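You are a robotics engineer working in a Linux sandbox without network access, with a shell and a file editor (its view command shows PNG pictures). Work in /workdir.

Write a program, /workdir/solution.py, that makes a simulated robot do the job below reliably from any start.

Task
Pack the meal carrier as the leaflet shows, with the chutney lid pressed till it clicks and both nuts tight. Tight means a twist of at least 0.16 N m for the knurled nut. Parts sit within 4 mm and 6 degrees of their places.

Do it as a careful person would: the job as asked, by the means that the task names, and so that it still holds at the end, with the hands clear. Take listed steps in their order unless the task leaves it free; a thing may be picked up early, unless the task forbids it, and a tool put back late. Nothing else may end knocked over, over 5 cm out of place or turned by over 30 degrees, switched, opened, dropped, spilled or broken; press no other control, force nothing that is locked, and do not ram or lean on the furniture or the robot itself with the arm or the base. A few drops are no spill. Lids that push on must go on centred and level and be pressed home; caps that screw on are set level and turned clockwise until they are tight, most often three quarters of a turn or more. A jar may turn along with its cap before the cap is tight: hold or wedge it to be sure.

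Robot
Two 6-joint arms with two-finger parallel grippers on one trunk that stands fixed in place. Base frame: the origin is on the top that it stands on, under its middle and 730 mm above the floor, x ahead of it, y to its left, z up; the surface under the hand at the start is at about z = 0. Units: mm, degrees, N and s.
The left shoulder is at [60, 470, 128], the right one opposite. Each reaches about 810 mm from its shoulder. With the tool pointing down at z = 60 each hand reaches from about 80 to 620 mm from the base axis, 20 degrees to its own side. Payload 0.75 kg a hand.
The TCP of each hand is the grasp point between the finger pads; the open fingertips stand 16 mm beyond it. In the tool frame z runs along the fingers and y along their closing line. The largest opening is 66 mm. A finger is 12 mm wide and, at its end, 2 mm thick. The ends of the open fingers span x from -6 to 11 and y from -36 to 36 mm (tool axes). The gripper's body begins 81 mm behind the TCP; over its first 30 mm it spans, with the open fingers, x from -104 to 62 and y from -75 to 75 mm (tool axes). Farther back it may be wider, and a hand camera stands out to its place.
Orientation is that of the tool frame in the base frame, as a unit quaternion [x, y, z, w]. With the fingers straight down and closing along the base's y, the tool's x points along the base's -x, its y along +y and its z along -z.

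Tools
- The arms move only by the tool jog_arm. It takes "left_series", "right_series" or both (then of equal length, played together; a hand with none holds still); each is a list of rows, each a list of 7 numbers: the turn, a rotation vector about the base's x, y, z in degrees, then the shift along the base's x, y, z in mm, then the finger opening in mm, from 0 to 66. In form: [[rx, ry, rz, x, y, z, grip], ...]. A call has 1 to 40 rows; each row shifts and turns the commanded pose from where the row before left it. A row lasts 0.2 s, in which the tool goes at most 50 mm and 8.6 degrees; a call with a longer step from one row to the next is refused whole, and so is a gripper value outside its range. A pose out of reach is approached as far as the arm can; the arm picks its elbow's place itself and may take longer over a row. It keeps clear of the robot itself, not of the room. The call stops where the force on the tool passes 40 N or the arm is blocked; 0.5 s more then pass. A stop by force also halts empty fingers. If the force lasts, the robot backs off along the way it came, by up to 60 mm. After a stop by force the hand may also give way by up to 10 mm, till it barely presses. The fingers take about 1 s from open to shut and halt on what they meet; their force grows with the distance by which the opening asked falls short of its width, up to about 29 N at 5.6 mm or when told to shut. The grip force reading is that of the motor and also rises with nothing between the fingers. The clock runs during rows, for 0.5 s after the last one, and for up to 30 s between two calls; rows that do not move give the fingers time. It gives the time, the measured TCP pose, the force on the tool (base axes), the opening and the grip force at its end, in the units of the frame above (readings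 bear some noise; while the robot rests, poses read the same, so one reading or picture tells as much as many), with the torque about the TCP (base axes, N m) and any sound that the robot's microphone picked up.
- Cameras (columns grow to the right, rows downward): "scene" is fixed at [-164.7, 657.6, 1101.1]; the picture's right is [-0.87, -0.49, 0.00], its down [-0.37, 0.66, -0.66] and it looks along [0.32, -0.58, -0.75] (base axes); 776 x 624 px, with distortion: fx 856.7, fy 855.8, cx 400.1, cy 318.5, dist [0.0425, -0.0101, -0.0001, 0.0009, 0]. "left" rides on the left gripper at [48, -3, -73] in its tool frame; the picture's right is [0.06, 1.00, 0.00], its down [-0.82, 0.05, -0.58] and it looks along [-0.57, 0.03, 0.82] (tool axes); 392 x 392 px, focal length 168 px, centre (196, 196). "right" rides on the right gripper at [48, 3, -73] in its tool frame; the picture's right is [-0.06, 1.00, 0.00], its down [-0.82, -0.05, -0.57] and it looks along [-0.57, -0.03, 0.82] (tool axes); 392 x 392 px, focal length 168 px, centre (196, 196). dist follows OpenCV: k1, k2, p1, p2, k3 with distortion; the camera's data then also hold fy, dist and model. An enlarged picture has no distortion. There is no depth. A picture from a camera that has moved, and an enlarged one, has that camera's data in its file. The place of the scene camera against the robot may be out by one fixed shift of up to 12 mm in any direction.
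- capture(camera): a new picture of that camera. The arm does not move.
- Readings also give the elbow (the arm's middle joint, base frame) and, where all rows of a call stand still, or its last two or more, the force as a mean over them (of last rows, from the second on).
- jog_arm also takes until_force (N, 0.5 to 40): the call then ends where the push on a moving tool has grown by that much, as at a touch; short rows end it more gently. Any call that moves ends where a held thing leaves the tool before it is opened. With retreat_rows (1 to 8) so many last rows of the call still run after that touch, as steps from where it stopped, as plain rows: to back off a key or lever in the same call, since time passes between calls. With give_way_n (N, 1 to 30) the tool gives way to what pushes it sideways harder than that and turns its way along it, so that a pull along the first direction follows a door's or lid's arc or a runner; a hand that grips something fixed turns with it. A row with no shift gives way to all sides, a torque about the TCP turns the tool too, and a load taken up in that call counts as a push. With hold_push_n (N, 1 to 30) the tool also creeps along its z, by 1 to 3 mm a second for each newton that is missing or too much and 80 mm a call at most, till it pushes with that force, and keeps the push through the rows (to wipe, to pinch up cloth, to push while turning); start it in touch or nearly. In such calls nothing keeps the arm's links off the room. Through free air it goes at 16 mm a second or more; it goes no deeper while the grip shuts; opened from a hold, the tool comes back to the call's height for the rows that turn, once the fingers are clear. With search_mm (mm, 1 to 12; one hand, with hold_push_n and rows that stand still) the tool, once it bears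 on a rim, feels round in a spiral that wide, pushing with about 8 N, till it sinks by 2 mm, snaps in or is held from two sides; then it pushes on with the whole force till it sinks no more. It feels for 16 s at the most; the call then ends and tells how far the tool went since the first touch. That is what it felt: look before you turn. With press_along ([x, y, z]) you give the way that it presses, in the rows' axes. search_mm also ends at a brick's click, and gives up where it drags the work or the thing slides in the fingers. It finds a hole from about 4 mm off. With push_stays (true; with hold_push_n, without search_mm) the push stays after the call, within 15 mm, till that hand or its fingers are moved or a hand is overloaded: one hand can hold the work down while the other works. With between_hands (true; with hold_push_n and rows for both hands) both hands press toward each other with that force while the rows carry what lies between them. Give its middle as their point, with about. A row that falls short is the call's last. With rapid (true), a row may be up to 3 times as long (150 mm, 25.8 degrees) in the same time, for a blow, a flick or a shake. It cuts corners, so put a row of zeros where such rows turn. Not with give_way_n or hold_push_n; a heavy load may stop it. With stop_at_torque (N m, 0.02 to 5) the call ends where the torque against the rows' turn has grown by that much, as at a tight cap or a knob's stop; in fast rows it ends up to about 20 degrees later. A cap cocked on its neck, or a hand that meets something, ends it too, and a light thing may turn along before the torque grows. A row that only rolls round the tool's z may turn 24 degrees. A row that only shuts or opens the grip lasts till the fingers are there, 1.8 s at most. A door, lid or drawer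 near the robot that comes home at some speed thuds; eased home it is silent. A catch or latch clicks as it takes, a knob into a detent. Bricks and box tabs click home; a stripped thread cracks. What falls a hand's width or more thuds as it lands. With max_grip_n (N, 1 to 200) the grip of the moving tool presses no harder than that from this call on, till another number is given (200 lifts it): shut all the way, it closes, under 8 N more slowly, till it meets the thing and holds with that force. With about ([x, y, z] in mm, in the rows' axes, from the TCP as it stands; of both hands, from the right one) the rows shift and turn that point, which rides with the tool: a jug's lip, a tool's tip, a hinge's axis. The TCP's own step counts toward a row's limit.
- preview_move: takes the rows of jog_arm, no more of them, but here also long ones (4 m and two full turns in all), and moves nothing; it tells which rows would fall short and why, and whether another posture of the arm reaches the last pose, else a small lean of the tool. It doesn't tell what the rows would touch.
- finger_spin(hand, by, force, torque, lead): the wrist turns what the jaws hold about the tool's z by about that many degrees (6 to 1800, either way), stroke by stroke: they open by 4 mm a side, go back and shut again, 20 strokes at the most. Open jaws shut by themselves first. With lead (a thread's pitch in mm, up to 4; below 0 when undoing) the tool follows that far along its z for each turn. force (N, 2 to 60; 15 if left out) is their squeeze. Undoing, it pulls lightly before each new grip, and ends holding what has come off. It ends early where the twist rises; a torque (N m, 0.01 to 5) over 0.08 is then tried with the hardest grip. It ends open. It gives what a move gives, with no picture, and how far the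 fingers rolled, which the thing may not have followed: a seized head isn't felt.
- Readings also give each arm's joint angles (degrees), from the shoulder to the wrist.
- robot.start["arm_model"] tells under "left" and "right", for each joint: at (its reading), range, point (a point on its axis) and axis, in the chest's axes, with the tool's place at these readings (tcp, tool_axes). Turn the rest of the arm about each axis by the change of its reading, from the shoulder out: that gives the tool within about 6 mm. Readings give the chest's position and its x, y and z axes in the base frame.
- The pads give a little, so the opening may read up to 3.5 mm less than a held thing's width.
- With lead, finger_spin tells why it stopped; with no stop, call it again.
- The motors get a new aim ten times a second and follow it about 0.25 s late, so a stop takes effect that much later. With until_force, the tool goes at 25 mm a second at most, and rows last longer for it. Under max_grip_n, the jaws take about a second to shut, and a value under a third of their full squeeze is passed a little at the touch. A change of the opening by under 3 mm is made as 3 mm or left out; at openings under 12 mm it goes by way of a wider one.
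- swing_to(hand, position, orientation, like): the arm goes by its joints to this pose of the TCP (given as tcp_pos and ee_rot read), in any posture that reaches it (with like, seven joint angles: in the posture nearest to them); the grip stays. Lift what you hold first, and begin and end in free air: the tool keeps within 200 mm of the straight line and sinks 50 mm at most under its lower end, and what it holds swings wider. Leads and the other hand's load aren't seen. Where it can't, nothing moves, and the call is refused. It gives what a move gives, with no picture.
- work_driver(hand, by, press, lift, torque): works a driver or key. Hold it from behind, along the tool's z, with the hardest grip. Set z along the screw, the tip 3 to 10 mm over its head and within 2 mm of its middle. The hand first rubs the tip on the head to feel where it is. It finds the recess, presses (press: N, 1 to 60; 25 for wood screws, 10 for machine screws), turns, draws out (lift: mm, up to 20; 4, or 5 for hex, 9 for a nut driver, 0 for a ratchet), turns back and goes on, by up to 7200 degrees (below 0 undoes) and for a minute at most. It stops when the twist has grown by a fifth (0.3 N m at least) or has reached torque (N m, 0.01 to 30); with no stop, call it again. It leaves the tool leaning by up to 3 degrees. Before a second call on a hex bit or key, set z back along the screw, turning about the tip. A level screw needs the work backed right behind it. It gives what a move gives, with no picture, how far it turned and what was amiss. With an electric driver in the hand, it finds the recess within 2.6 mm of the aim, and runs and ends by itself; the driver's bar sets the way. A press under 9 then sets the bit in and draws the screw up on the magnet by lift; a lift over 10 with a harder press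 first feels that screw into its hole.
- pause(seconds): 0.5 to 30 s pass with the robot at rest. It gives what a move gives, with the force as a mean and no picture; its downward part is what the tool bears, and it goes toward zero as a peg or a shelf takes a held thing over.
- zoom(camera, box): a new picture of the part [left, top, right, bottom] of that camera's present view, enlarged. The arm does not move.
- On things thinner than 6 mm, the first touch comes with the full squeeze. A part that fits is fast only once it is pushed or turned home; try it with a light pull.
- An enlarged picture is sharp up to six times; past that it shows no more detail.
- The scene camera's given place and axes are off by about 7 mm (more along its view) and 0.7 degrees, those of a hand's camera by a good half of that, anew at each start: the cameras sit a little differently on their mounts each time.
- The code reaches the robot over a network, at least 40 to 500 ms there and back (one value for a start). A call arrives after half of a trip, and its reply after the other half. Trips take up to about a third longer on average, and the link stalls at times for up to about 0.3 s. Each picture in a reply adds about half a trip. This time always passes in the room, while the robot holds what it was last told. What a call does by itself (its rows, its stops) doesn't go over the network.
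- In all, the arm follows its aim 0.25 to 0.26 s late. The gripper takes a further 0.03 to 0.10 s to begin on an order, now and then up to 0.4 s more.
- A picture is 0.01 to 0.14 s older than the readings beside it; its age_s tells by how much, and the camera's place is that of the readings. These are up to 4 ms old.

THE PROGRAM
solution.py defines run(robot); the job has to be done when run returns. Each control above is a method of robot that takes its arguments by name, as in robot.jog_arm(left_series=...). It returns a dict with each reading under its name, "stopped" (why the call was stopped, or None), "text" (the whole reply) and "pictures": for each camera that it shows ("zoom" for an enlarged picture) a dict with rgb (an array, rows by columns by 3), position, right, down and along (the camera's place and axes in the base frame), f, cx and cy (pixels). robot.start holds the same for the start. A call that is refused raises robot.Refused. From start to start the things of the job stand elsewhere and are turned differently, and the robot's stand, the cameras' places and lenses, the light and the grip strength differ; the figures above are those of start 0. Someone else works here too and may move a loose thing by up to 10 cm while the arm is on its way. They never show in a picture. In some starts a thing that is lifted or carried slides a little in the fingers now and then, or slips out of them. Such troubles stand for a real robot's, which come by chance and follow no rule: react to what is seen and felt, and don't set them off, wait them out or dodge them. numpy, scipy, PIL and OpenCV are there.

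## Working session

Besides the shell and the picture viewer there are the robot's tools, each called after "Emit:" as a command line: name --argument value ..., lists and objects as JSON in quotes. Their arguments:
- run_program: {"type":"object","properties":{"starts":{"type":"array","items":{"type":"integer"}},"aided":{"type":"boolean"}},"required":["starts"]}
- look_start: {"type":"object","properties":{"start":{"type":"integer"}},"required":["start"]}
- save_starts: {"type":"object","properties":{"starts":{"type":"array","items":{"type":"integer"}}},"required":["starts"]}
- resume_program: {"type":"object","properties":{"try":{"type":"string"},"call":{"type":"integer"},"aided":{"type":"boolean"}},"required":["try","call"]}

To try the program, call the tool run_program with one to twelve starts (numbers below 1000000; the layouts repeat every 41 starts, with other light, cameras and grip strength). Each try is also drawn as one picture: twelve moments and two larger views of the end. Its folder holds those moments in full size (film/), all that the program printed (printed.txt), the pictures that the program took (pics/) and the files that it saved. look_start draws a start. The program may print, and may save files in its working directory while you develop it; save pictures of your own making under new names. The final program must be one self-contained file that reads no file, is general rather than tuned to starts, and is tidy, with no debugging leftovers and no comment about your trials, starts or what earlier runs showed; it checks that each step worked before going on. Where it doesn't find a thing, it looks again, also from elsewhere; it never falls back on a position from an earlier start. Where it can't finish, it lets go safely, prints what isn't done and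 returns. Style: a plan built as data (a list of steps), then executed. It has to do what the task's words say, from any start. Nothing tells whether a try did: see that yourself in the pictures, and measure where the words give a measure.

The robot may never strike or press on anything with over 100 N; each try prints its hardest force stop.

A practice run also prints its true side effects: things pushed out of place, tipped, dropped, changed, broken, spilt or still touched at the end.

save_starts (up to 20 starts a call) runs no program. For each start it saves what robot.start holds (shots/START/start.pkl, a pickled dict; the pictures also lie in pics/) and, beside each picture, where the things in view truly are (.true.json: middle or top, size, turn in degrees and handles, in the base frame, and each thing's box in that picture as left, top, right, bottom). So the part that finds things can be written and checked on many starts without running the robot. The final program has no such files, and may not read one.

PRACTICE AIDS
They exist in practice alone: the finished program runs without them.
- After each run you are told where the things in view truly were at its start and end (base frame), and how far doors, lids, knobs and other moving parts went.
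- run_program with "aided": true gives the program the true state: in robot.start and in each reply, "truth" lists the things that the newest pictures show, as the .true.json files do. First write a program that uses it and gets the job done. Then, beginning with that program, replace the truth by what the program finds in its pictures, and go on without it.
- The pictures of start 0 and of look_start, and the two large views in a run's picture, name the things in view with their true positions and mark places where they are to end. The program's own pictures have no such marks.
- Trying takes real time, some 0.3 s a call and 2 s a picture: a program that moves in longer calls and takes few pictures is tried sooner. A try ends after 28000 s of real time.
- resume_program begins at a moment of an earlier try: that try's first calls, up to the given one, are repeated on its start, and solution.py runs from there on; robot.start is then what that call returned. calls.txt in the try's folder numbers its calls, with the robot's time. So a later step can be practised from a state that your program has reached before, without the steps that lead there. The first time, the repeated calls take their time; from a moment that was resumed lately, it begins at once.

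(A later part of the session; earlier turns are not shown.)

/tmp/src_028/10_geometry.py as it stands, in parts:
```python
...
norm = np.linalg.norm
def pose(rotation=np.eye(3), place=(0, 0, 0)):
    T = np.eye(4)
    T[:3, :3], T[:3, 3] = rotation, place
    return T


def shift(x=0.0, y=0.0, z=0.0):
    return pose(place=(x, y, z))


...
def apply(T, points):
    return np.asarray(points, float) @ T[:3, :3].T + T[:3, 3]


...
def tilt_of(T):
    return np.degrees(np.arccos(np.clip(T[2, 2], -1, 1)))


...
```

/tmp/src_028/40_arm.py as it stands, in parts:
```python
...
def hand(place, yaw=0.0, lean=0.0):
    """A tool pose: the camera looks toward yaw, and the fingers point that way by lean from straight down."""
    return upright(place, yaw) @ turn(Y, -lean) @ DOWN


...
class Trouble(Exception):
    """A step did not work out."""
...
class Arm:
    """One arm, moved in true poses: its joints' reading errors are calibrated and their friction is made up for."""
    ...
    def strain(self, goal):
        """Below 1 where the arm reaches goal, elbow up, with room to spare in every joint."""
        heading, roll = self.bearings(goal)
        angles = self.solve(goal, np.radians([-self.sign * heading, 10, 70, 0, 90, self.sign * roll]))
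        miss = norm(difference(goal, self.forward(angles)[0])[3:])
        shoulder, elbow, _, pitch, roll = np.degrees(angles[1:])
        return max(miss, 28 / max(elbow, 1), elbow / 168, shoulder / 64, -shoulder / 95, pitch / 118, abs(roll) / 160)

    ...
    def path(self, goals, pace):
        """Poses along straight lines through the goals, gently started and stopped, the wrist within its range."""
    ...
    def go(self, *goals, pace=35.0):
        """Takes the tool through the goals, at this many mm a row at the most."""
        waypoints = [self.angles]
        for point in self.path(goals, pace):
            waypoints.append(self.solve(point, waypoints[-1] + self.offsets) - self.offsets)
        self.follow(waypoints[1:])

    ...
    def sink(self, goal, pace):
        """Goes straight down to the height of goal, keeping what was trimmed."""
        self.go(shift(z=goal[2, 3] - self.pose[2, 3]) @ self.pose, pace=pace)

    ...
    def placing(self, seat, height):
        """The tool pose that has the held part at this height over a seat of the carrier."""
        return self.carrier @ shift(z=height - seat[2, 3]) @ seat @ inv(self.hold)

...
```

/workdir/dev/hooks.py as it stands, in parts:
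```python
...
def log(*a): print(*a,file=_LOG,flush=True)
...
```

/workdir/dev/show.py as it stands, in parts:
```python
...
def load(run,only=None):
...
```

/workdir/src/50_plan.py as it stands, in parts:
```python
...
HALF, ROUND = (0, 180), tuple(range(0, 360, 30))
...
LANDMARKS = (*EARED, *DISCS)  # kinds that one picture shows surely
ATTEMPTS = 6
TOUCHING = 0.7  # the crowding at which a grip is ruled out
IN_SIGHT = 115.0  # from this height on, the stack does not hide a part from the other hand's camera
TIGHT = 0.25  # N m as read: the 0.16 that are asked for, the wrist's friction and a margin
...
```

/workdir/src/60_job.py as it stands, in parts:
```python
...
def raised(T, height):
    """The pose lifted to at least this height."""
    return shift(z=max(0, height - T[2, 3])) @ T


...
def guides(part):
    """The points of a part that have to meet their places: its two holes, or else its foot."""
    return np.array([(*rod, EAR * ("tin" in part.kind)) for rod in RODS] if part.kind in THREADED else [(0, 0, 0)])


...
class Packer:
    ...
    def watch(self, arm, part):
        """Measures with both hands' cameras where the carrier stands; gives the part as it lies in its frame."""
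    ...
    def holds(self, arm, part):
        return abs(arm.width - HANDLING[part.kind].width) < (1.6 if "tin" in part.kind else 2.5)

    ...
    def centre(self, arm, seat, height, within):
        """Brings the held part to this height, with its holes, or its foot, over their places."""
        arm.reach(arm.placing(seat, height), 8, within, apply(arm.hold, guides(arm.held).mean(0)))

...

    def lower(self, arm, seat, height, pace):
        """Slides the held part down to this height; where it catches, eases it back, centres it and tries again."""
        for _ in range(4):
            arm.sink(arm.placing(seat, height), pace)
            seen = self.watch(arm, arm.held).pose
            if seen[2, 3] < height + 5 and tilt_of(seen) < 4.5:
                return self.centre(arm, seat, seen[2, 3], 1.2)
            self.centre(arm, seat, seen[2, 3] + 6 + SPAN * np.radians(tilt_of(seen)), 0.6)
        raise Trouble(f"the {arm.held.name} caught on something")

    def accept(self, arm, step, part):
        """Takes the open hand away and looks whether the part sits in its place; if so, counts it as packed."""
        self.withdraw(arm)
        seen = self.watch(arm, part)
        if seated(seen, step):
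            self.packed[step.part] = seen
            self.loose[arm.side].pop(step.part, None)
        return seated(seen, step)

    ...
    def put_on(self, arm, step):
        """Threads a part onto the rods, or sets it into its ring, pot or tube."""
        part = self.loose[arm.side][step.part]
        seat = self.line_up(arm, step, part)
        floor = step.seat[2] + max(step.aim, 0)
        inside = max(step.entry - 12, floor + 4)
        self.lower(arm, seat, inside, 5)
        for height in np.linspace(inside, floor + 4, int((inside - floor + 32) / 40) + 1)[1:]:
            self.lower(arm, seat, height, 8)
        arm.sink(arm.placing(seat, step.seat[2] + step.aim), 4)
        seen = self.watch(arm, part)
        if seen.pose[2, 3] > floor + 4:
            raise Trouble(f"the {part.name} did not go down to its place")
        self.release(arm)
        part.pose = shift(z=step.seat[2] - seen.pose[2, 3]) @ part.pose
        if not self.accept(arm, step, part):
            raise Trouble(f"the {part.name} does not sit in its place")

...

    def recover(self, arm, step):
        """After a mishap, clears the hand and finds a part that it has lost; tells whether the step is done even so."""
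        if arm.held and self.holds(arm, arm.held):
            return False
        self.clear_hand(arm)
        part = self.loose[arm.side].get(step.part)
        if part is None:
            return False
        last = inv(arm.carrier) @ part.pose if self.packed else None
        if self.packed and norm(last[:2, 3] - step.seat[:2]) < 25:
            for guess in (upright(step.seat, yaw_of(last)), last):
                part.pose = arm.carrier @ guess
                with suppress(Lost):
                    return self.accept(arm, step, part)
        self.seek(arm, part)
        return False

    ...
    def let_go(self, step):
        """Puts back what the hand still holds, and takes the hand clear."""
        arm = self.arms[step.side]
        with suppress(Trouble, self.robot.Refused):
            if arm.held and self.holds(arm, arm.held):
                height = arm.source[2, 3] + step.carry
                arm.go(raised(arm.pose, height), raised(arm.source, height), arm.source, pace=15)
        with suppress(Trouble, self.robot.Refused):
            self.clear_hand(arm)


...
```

View /tmp/m.png

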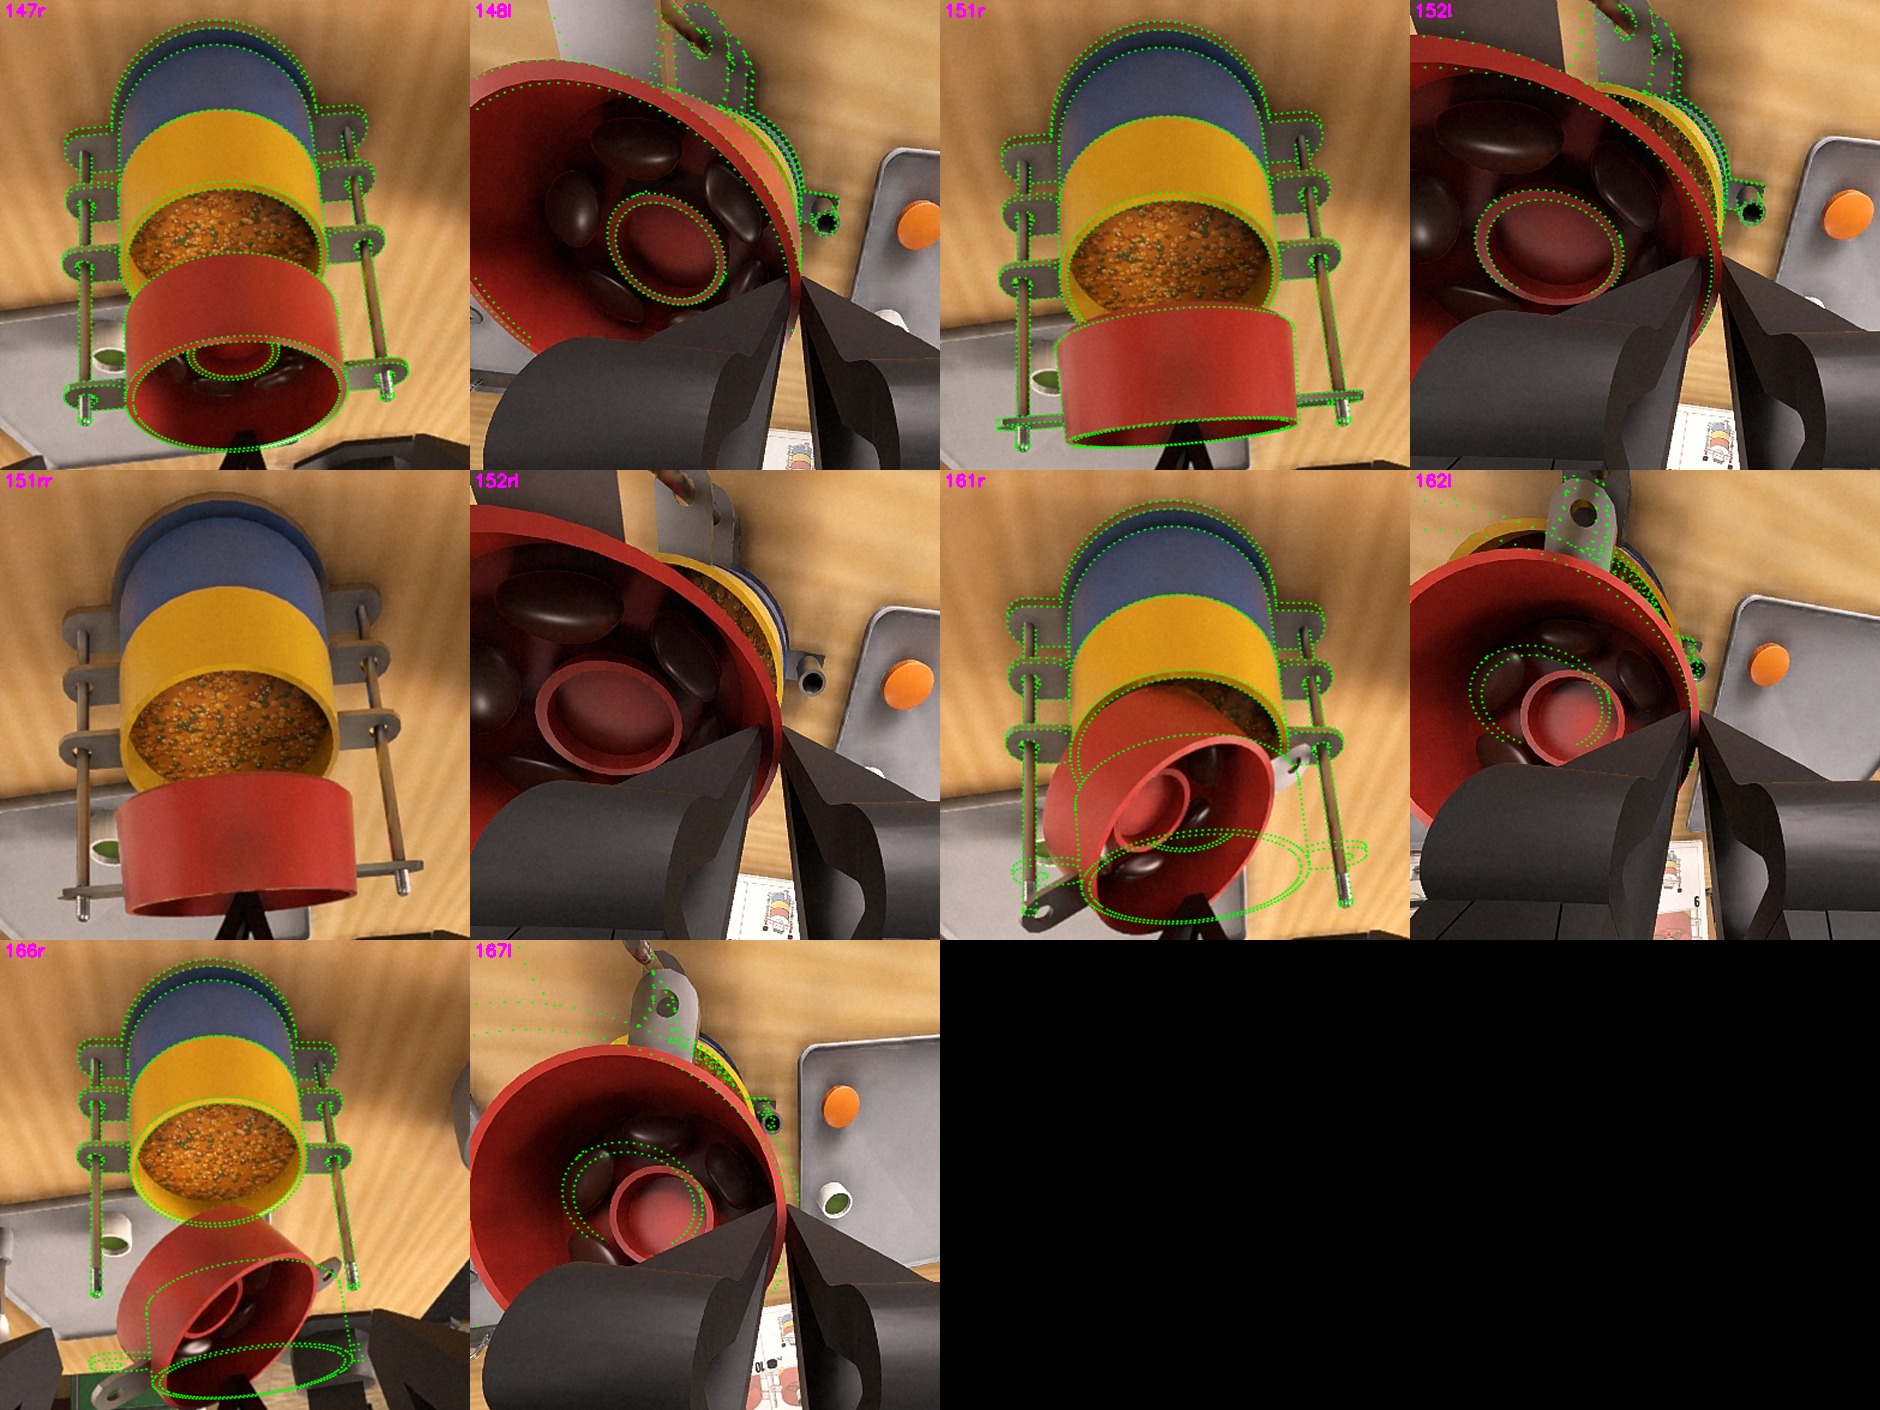

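```bash
cd /workdir && tail -12 runs/029_start64/log.txt | cut -c1-200; python - <<'E'
import re,glob,numpy as np
pat=re.compile(r'^watch (.+?) \[\s*(\S+)\s+(\S+)\s+(\S+?)\s*\] tilt \[\s*(\S+)\s+(\S+?)\s*\] yaw (\S+)')
ENT={'rice tin':138,'lentil tin':138,'date tin':138,'carrier lid':168,'handle':168}
SEAT={'rice tin':5,'lentil tin':47,'date tin':89,'carrier lid':131,'handle':147}
n=0;rows=[]
for f in sorted(glob.glob('runs/02[5-9]*/log.txt')+glob.glob('runs/01[789]*/log.txt')+glob.glob('runs/020*/log.txt')):
    seq={}
    for l in open(f):
        m=pat.match(l)
        if m and m[1] in ENT: seq.setdefault(m[1],[]).append([float(x) for x in m.groups()[1:]])
    for k,s in seq.items():
        s=np.array(s);n+=1
        on=s[s[:,2]<ENT[k]]
        if len(on): rows.append((k,*on[0]))
        bad=[i for i in range(1,len(s)) if s[i,2]<ENT[k]+1 and (np.hypot(*s[i,3:5])>4 or (s[i,2]>s[i-1,2]-3 and s[i,2]>SEAT[k]+6))]
        if bad: print(f[5:17],k,' | '.join('%.1f %.1f z%.0f t%.0f,%.0f'%tuple(r[:5]) for r in s[max(0,bad[0]-2):bad[0]+4]))
print(n)
for k in ENT:
    a=np.array([r[1:] for r in rows if r[0]==k]);print(k,len(a),'first z pct',np.percentile(a[:,2],[0,5,25,50,75,95,100]).round(1),'xy mean',a[:,:2].mean(0).round(1),'sd',a[:,:2].std(0).round(1))
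E
```

```text
=== STEP 5 put on date tin from call 180 cpu 95 wall 890 rss 293
 #181 t=419 jog l 3  [228.9, -87.3, 240.3] F [-0.9, 4.8, -5.5] w 2.7 33.3   
 #182 t=420 jog l 4  [227.7, -87.4, 231.5] F [-1.3, 5.8, -4.4] w 2.7 33.1   
 #183 zoom right [114, 37, 282, 205] 
 #184 zoom left [0, 0, 294, 294] 
watch date tin [  2.4  -1.9 184.2] tilt [0.3 0.6] yaw 1.8 | r:frame=0.89/383 r:ricetin=0.85/196 r:lentiltin=0.87/419 r:datetin=0.25/384 l:frame=0.09/18 l:lentiltin=0.32/54 l:datetin=0.39/292
      truth [  3.7  18.  112. ] tilt 38 yaw -4.0
TROUBLE Lost('the date tin is not where it was expected')
 #185 t=434 jog l 40  [444.2, 257.4, 237.2] F [-4.2, 2.4, -4.9] w 2.3 32.9   
 #186 t=440 jog l 23  [442.2, 260.6, 59.4] F [-1.9, -0.7, 1.8] w 2.3 33.5   
 #187 t=441 jog l 2 {'max_grip_n': 200} [443.3, 260.9, 59.6] F [1.1, -0.9, 0.0] w 12.2 0.0   [0.07, 0.12, -0.01]
 #188 t=444 jog l 9  [442.3, 262.4, 103.6] F [2.9, -2.8, 1.4] w 12.2 0.1   
017_start2/l carrier lid 1.2 -0.2 z170 t-1,2 | 1.6 -0.3 z170 t-0,1 | 1.0 -1.5 z163 t-6,1 | 0.3 0.7 z177 t-0,-0 | 0.7 -1.1 z171 t-1,-1 | 0.9 -0.8 z171 t-1,-1
017_start4/l date tin 0.8 0.3 z143 t-0,-0 | 0.8 -0.4 z122 t-1,0 | -5.5 -1.5 z103 t10,-1 | 0.4 0.2 z89 t-1,-0 | 0.4 0.3 z89 t-1,-1 | 0.3 0.9 z89 t-0,-1
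018_start13/ rice tin -1.1 0.0 z143 t1,0 | -0.3 -2.2 z121 t1,1 | 4.3 -2.1 z87 t-7,-0 | 1.4 -1.4 z87 t-0,-0 | 0.8 -1.1 z51 t0,-1 | 0.5 -0.8 z13 t1,-2
018_start3/l rice tin 0.2 -0.8 z142 t-0,1 | 0.4 -0.0 z121 t-1,1 | 3.1 -0.4 z85 t-6,1 | 1.3 -1.8 z87 t-0,0 | 0.7 -0.9 z47 t0,-0 | 0.8 -0.9 z13 t0,-1
020_start1/l lentil tin -0.3 0.4 z143 t0,-0 | -0.1 1.8 z123 t0,-0 | 3.2 1.6 z87 t-6,0 | 0.5 1.5 z87 t-0,-0 | -0.5 0.3 z51 t-0,0 | -0.6 -0.1 z47 t0,0
020_start11/ lentil tin -0.3 0.6 z142 t0,-0 | 1.0 2.6 z124 t-0,-0 | 2.8 1.3 z85 t-5,0 | 0.1 0.8 z88 t-0,-0 | 1.2 1.1 z51 t-0,-0 | 0.1 0.3 z47 t0,0
020_start11/ date tin 0.2 -1.9 z143 t-0,1 | 0.3 -0.6 z145 t-0,1 | 0.2 2.0 z138 t0,-4 | -0.4 -3.4 z121 t1,4 | 0.2 -1.9 z91 t1,1 | -0.2 -1.6 z89 t-0,0
020_start7/l rice tin -0.2 -0.2 z143 t0,1 | -1.1 -0.3 z120 t2,1 | -2.8 -1.8 z84 t6,0 | 0.3 -0.7 z87 t-0,0 | 0.8 -1.8 z49 t-0,0 | 0.2 -0.9 z10 t0,-1
020_start8/l rice tin 0.4 -0.2 z140 t-0,1 | -0.1 -0.3 z123 t0,1 | 4.1 -2.8 z84 t-7,2 | 0.8 0.6 z86 t0,-0 | 0.7 -0.3 z49 t0,-0 | 0.8 -1.1 z10 t0,-1
025_start43/ rice tin 0.6 -0.7 z143 t-0,1 | 0.9 -1.6 z123 t-0,2 | 4.3 -3.2 z85 t-7,0 | 1.5 -0.7 z89 t-0,-0 | 1.0 0.1 z49 t0,-1 | 0.8 -0.7 z12 t1,-1
025_start43/ date tin 0.3 0.5 z144 t0,-0 | -0.6 1.2 z124 t0,-1 | -0.5 10.4 z125 t0,-19 | -3.0 -9.2 z92 t5,14 | -1.2 -1.5 z93 t0,1 | -1.3 -0.6 z89 t0,-0
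025_start47/ date tin 0.4 0.2 z142 t-0,0 | 0.1 0.9 z128 t-0,-0 | 0.2 11.1 z126 t0,-21 | -3.6 7.9 z140 t0,-15 | -6.5 -5.8 z96 t23,12 | 0.1 -3.4 z96 t-1,2
027_start82/ lentil tin -0.5 -0.0 z143 t1,0 | -0.4 0.6 z124 t1,0 | -3.4 0.5 z90 t7,1 | -0.2 0.6 z89 t-0,-0 | 0.1 1.1 z51 t0,0 | -0.4 0.2 z47 t0,0
027_start86/ rice tin -0.2 -0.8 z143 t-0,1 | 0.1 -2.0 z122 t-0,1 | 3.2 -2.0 z90 t-7,0 | 1.1 -1.2 z87 t-0,0 | 1.0 -1.2 z47 t-0,-0 | 0.1 -1.2 z11 t0,-1
027_start87/ lentil tin -0.3 0.6 z142 t0,-0 | 0.9 2.4 z122 t-0,-0 | 4.7 1.0 z86 t-8,-0 | 0.5 0.7 z88 t0,0 | 0.1 2.1 z50 t-0,-0 | -0.3 -1.1 z47 t0,1
027_start87/ date tin -0.4 -0.1 z142 t0,-1 | -0.1 -0.6 z125 t0,-0 | -3.5 -1.3 z95 t7,-1 | 0.8 -1.1 z93 t-0,0 | 0.1 1.1 z89 t-0,-2 | 0.1 1.0 z89 t-0,-0
029_start61/ date tin 0.4 -0.6 z144 t0,1 | 0.5 -1.8 z122 t0,1 | 4.2 -1.4 z92 t-7,0 | 0.7 -1.4 z93 t0,0 | 0.2 0.3 z89 t0,-0 | 0.4 0.8 z89 t-0,-0
029_start64/ date tin 0.1 -0.1 z142 t0,-0 | 0.9 -1.7 z122 t-0,0 | -0.3 12.4 z127 t0,-23 | 1.8 1.7 z112 t2,-8 | 7.2 2.8 z176 t3,-4 | 0.6 -5.1 z190 t-2,3
029_start65/ date tin 0.6 -0.1 z144 t-0,0 | 0.5 -0.3 z123 t-0,1 | -2.3 -2.6 z93 t5,1 | 0.3 -1.7 z91 t0,0 | 0.1 0.5 z89 t-0,-1 | -0.0 1.4 z89 t-0,-0
029_start68/ date tin 0.3 0.2 z146 t-0,1 | -0.1 0.2 z122 t-0,1 | 4.3 -1.2 z92 t-7,1 | 0.4 0.0 z93 t0,0 | 0.6 0.0 z89 t0,-0 | 0.6 0.3 z89 t-0,-0
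325
rice tin 66 first z pct [119.2 120.2 121.6 122.6 123.6 125.2 135.4] xy mean [ 0.4 -1.3] sd [0.5 0.9]
lentil tin 66 first z pct [114.3 120.4 121.7 122.4 123.1 124.5 124.8] xy mean [0.4 1.3] sd [0.5 0.7]
date tin 66 first z pct [120.6 121.  122.  123.  124.3 127.6 137. ] xy mean [ 0.3 -1. ] sd [0.4 0.9]
carrier lid 64 first z pct [151.9 153.1 154.4 155.1 155.7 156.9 162.6] xy mean [0. 1.] sd [0.5 0.7]
handle 63 first z pct [152.9 153.3 154.1 154.7 155.4 156.4 157.3] xy mean [-0.   0.2] sd [0.5 0.7]
```

```bash
cd /workdir && python - <<'E'
import re,glob,numpy as np
np.set_printoptions(precision=1,suppress=True)
pat=re.compile(r'^watch (.+?) \[\s*(\S+)\s+(\S+)\s+(\S+?)\s*\] tilt \[\s*(\S+)\s+(\S+?)\s*\] yaw (\S+)')
ENT={'rice tin':138,'lentil tin':138,'date tin':138}
rows={k:[] for k in ENT}
for f in sorted(glob.glob('runs/02[5-9]*/log.txt')):
    seq={}
    for l in open(f):
        m=pat.match(l)
        if m and m[1] in ENT: seq.setdefault(m[1],[]).append([float(x) for x in m.groups()[1:]])
    for k,s in seq.items():
        s=np.array(s);s[:,:2]+=30*np.radians(s[:,3:5]);s[:,5]=(s[:,5]+90)%180-90
        i=np.argmax(s[:,2]<135)
        if i and i+1<len(s): rows[k].append(s[i-1:i+2])
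for k,a in rows.items():
    a=np.array(a);print(k,len(a))
    for j in range(3): print('  med',np.median(a[:,j],0),'sd',1.48*np.median(abs(a[:,j]-np.median(a[:,j],0)),0))
    t=a[:,2,3];print('  tilt x after 2nd',np.sort(t).round(0).astype(int))
    bad=np.hypot(a[:,2,3],a[:,2,4])>3
    print(a[bad,1])
E
```

```text
rice tin 38
  med [  0.1  -0.1 142.7  -0.1   0.9   0. ] sd [0.3 0.5 1.3 0.1 0.4 0.1]
  med [  0.4  -0.9 122.7  -0.1   1.1  -0.1] sd [0.4 0.8 1.  0.2 0.3 0.1]
  med [ 0.8 -2.  84.7  0.   0.8 -0.2] sd [0.3 0.2 1.6 0.3 0.4 0.1]
  tilt x after 2nd [-7 -7 -1 -1  0  0  0  0  0  0  0  0  0  0  0  0  0  0  0  0  0  0  0  0
  0  0  0  0  0  0  0  0  0  0  0  0  0  0]
[[  0.8  -0.7 123.   -0.2   1.7  -0.3]
 [  0.   -1.4 121.5  -0.1   1.1  -0.1]]
lentil tin 38
  med [ -0.1   0.1 142.2   0.   -0.2   0. ] sd [0.4 0.4 0.7 0.3 0.3 0.1]
  med [  0.2   1.  122.5  -0.2  -0.4   0. ] sd [0.4 0.9 0.9 0.3 0.3 0.1]
  med [ 0.7  1.5 86.7 -0.1 -0.2  0.1] sd [0.6 0.6 0.9 0.4 0.4 0.1]
  tilt x after 2nd [-8 -1 -1 -1  0  0  0  0  0  0  0  0  0  0  0  0  0  0  0  0  0  0  0  0
  0  0  0  0  0  0  0  0  0  0  0  0  1  7]
[[  0.3   0.6 123.7   1.3   0.   -0.2]
 [  0.9   2.3 122.5  -0.   -0.2   0. ]]
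date tin 38
  med [  0.1  -0.1 143.3   0.1   0.5   0. ] sd [0.2 0.5 1.7 0.3 0.4 0.1]
  med [  0.3  -0.7 123.   -0.1   0.6   0. ] sd [0.3 0.9 1.6 0.3 0.6 0.1]
  med [ 0.7 -1.8 91.6  0.   0.5 -0.1] sd [0.3 0.7 2.3 0.4 0.5 0.1]
  tilt x after 2nd [-7 -7 -1  0  0  0  0  0  0  0  0  0  0  0  0  0  0  0  0  0  0  0  0  0
  0  0  0  0  0  0  0  0  0  0  0  1  5  7]
[[ -0.3   0.9 123.8   0.5  -0.6   0. ]
 [  0.    0.8 127.8  -0.1  -0.1  -0.2]
 [  0.1  -0.9 124.8   0.3  -0.5  -0.1]
 [  0.6  -1.3 121.9   0.2   0.9  -0.3]
 [  0.8  -1.5 122.1  -0.1   0.4  -0.2]
 [  0.4   0.  123.   -0.1   0.6  -0.3]
 [ -0.2   0.8 121.7  -0.1   1.1   0. ]]
```

```bash
cd /workdir && cp -r src /tmp/src_029 && python - <<'E'
p='src/60_job.py';s=open(p).read()
old=s[s.index('    def lower(self'):s.index('    def accept(self')]
new='''    def lower(self, arm, seat, height, pace):
        """Slides the held part down to this height; where it catches, eases it back, centres it and tries again."""
        part, start = arm.held, shift(z=3) @ arm.pose
        for _ in range(4):
            arm.sink(arm.placing(seat, height), pace)
            seen = self.watch(arm, part).pose
            if (apply(seen, guides(part)) - guides(part))[:, 2].max() < height + 5 and tilt_of(seen) < 4.5:
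                return self.centre(arm, seat, seen[2, 3], 0.8)
            arm.go(start, pace=8)
            for within in (0.8, 0.5):
                self.centre(arm, seat, self.watch(arm, part).pose[2, 3], within)
        raise Trouble(f"the {part.name} caught on something")

'''
s=s.replace(old,new)
old=s[s.index('        inside = max(step.entry - 12'):s.index('        arm.sink(arm.placing(seat, step.seat[2] + step.aim), 4)')]
new='''        for height in sorted({max(step.entry - depth, floor + 4) for depth in DEPTHS}, reverse=True):
            self.lower(arm, seat, height, 5 if height > step.entry - 30 else 8)
'''
s=s.replace(old,new)
s=s.replace('''    def recover(self, arm, step):
        """After a mishap, clears the hand and finds a part that it has lost; tells whether the step is done even so."""
        if arm.held and self.holds(arm, arm.held):
            return False
''','''    def put_back(self, arm, step):
        """Takes what the hand holds back to where it was picked up."""
        height = arm.source[2, 3] + step.carry + 15
        arm.go(raised(arm.pose, height), raised(arm.source, height), arm.source, pace=15)

    def recover(self, arm, step):
        """After a mishap, clears the hand and finds the part anew; tells whether the step is done even so."""
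        if arm.held and self.holds(arm, arm.held):
            if step.part in ("frame", "spoon") or norm((arm.source - arm.carrier)[:2, 3]) < 100:
                return False
            self.put_back(arm, step)
''')
s=s.replace('''                height = arm.source[2, 3] + step.carry
                arm.go(raised(arm.pose, height), raised(arm.source, height), arm.source, pace=15)
''','''                self.put_back(arm, step)
''')
open(p,'w').write(s)
p='src/50_plan.py';s=open(p).read()
s=s.replace('''ATTEMPTS = 6
''','''ATTEMPTS = 6
DEPTHS = (9, 24, 62, 100, 138)  # stops on the way in; the first two flank the step at the lower end of the threads
''')
open(p,'w').write(s)
E
diff -r /tmp/src_029 src; OMP_NUM_THREADS=1 python dev/mock.py 2>&1 | tail -5 | cut -c1-250; OMP_NUM_THREADS=1 python dev/mock.py stuck 2>&1 | tail -12 | cut -c1-200; python - <<'E'
import sys;sys.path.insert(0,'/workdir/dev')
from lib import *
class R: start=pickle.load(open('/workdir/shots/0/start.pkl','rb'))
A={s:Arm(R,s) for s in('left','right')}
for s,pts in (('left',[((225,10,247),-90),((237,-5,247),-90),((225,-40,233),60),((441,233,247),-90),((470,300,247),-90),((291,232,247),-90)]),('right',[((225,-91,247),90),((225,-40,223),0),((225,-40,248),90),((297,-40,221),60),((475,-340,248),90)])):
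    for p,y in pts: print(s,p,round(min(A[s].strain(hand(p,y+h,20*(y==60 and s=='left'))) for h in HALF),2))
E
```

```text
diff -r /tmp/src_029/50_plan.py src/50_plan.py
88a89
> DEPTHS = (9, 24, 62, 100, 138)  # stops on the way in; the first two flank the step at the lower end of the threads
diff -r /tmp/src_029/60_job.py src/60_job.py
298a299
>         part, start = arm.held, shift(z=3) @ arm.pose
301,305c302,308
<             seen = self.watch(arm, arm.held).pose
<             if seen[2, 3] < height + 5 and tilt_of(seen) < 4.5:
<                 return self.centre(arm, seat, seen[2, 3], 1.2)
<             self.centre(arm, seat, seen[2, 3] + 6 + SPAN * np.radians(tilt_of(seen)), 0.6)
<         raise Trouble(f"the {arm.held.name} caught on something")
---
>             seen = self.watch(arm, part).pose
>             if (apply(seen, guides(part)) - guides(part))[:, 2].max() < height + 5 and tilt_of(seen) < 4.5:
>                 return self.centre(arm, seat, seen[2, 3], 0.8)
>             arm.go(start, pace=8)
>             for within in (0.8, 0.5):
>                 self.centre(arm, seat, self.watch(arm, part).pose[2, 3], within)
>         raise Trouble(f"the {part.name} caught on something")
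406,409c409,410
<         inside = max(step.entry - 12, floor + 4)
<         self.lower(arm, seat, inside, 5)
<         for height in np.linspace(inside, floor + 4, int((inside - floor + 32) / 40) + 1)[1:]:
<             self.lower(arm, seat, height, 8)
---
>         for height in sorted({max(step.entry - depth, floor + 4) for depth in DEPTHS}, reverse=True):
>             self.lower(arm, seat, height, 5 if height > step.entry - 30 else 8)
480a482,486
>     def put_back(self, arm, step):
>         """Takes what the hand holds back to where it was picked up."""
>         height = arm.source[2, 3] + step.carry + 15
>         arm.go(raised(arm.pose, height), raised(arm.source, height), arm.source, pace=15)
> 
482c488
<         """After a mishap, clears the hand and finds a part that it has lost; tells whether the step is done even so."""
---
>         """After a mishap, clears the hand and finds the part anew; tells whether the step is done even so."""
484c490,492
<             return False
---
>             if step.part in ("frame", "spoon") or norm((arm.source - arm.carrier)[:2, 3]) < 100:
>                 return False
>             self.put_back(arm, step)
517,518c525
<                 height = arm.source[2, 3] + step.carry
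<                 arm.go(raised(arm.pose, height), raised(arm.source, height), arm.source, pace=15)
---
>                 self.put_back(arm, step)
put on chutney lid: the chutney lid does not sit in its place
The meal carrier is packed.
calls 334 time 580
rice tin [-0.  -0.1  5. ]; date tin [ 0.1  0.  89. ]; chutney pot [-0.1  0.  93. ]; chutney lid [ -0.5  -1.5 115. ]; spoon [  0. -72.   5.]; lentil tin [ 0. -0. 47.]; carrier lid [-1.00e-01  0.00e+00  1.31e+02]; handle [ 1.00e-01 -1.00e-01  1.47e+02]
joint extremes [  27.  -33.   37.  -20.   29. -110.] [ 74.  36. 129.  28. 108. 128.] [  14.  -46.   46.  -17.   48. -111.] [ 78.  40. 136.  33. 104. 138.] max step [np.float64(10.0), 'left', 0, array([ 54.,  23.,  56.,  -0., 101.,  53.])]
put on lentil tin: the lentil tin caught on something
put on lentil tin: the lentil tin caught on something
put on lentil tin: the lentil tin caught on something
put on lentil tin: the lentil tin caught on something
put on lentil tin: the lentil tin caught on something
put on lentil tin: the lentil tin caught on something
Not done: put on lentil tin; put on date tin; put on chutney pot; put on chutney lid; press chutney lid; put on carrier lid; put on handle; put on first nut; screw down first nut; put on second nut; s
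calls 210 time 785
rice tin [-0.  -0.1  5. ]; date tin [-165.  -278.1    4. ]; chutney pot [ -86.  -142.1    4. ]; chutney lid [  14.  -142.1    4. ]; spoon [-191.  -138.1    4. ]; lentil tin [-13. 315.   4.]; carrier l
joint extremes [ 27. -33.  37. -20.  55. -70.] [ 73.  36. 129.  27. 108. 128.] [  4. -46.  47. -17.  32. -82.] [ 72.  46. 136.  33. 103. 120.] max step [np.float64(10.0), 'left', 0, array([ 54.,  23.,
left (225, 10, 247) 0.91
left (237, -5, 247) 0.97
left (225, -40, 233) 0.76
left (441, 233, 247) 0.85
left (470, 300, 247) 0.85
left (291, 232, 247) 0.79
right (225, -91, 247) 0.82
right (225, -40, 223) 0.82
right (225, -40, 248) 0.87
right (297, -40, 221) 0.86
right (475, -340, 248) 0.84
```

```bash
cd /workdir && ls && wc -l src/*.py && cat build.sh
```

```text
build.sh
dev
montage.py
pics
runs
shots
solution.py
src
start0
   16 src/00_head.py
  139 src/10_geometry.py
  111 src/20_parts.py
  317 src/30_vision.py
  177 src/35_detect.py
  284 src/40_arm.py
   95 src/50_plan.py
  537 src/60_job.py
 1676 total
#!/bin/bash
# build.sh final | build.sh dev [extra files]
cd /workdir
if [ "$1" = final ]; then cat src/*.py > solution.py; else shift; cat src/*.py "$@" dev/hooks.py > solution.py; fi
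python -c "compile(open('solution.py').read(),'s','exec')"
```

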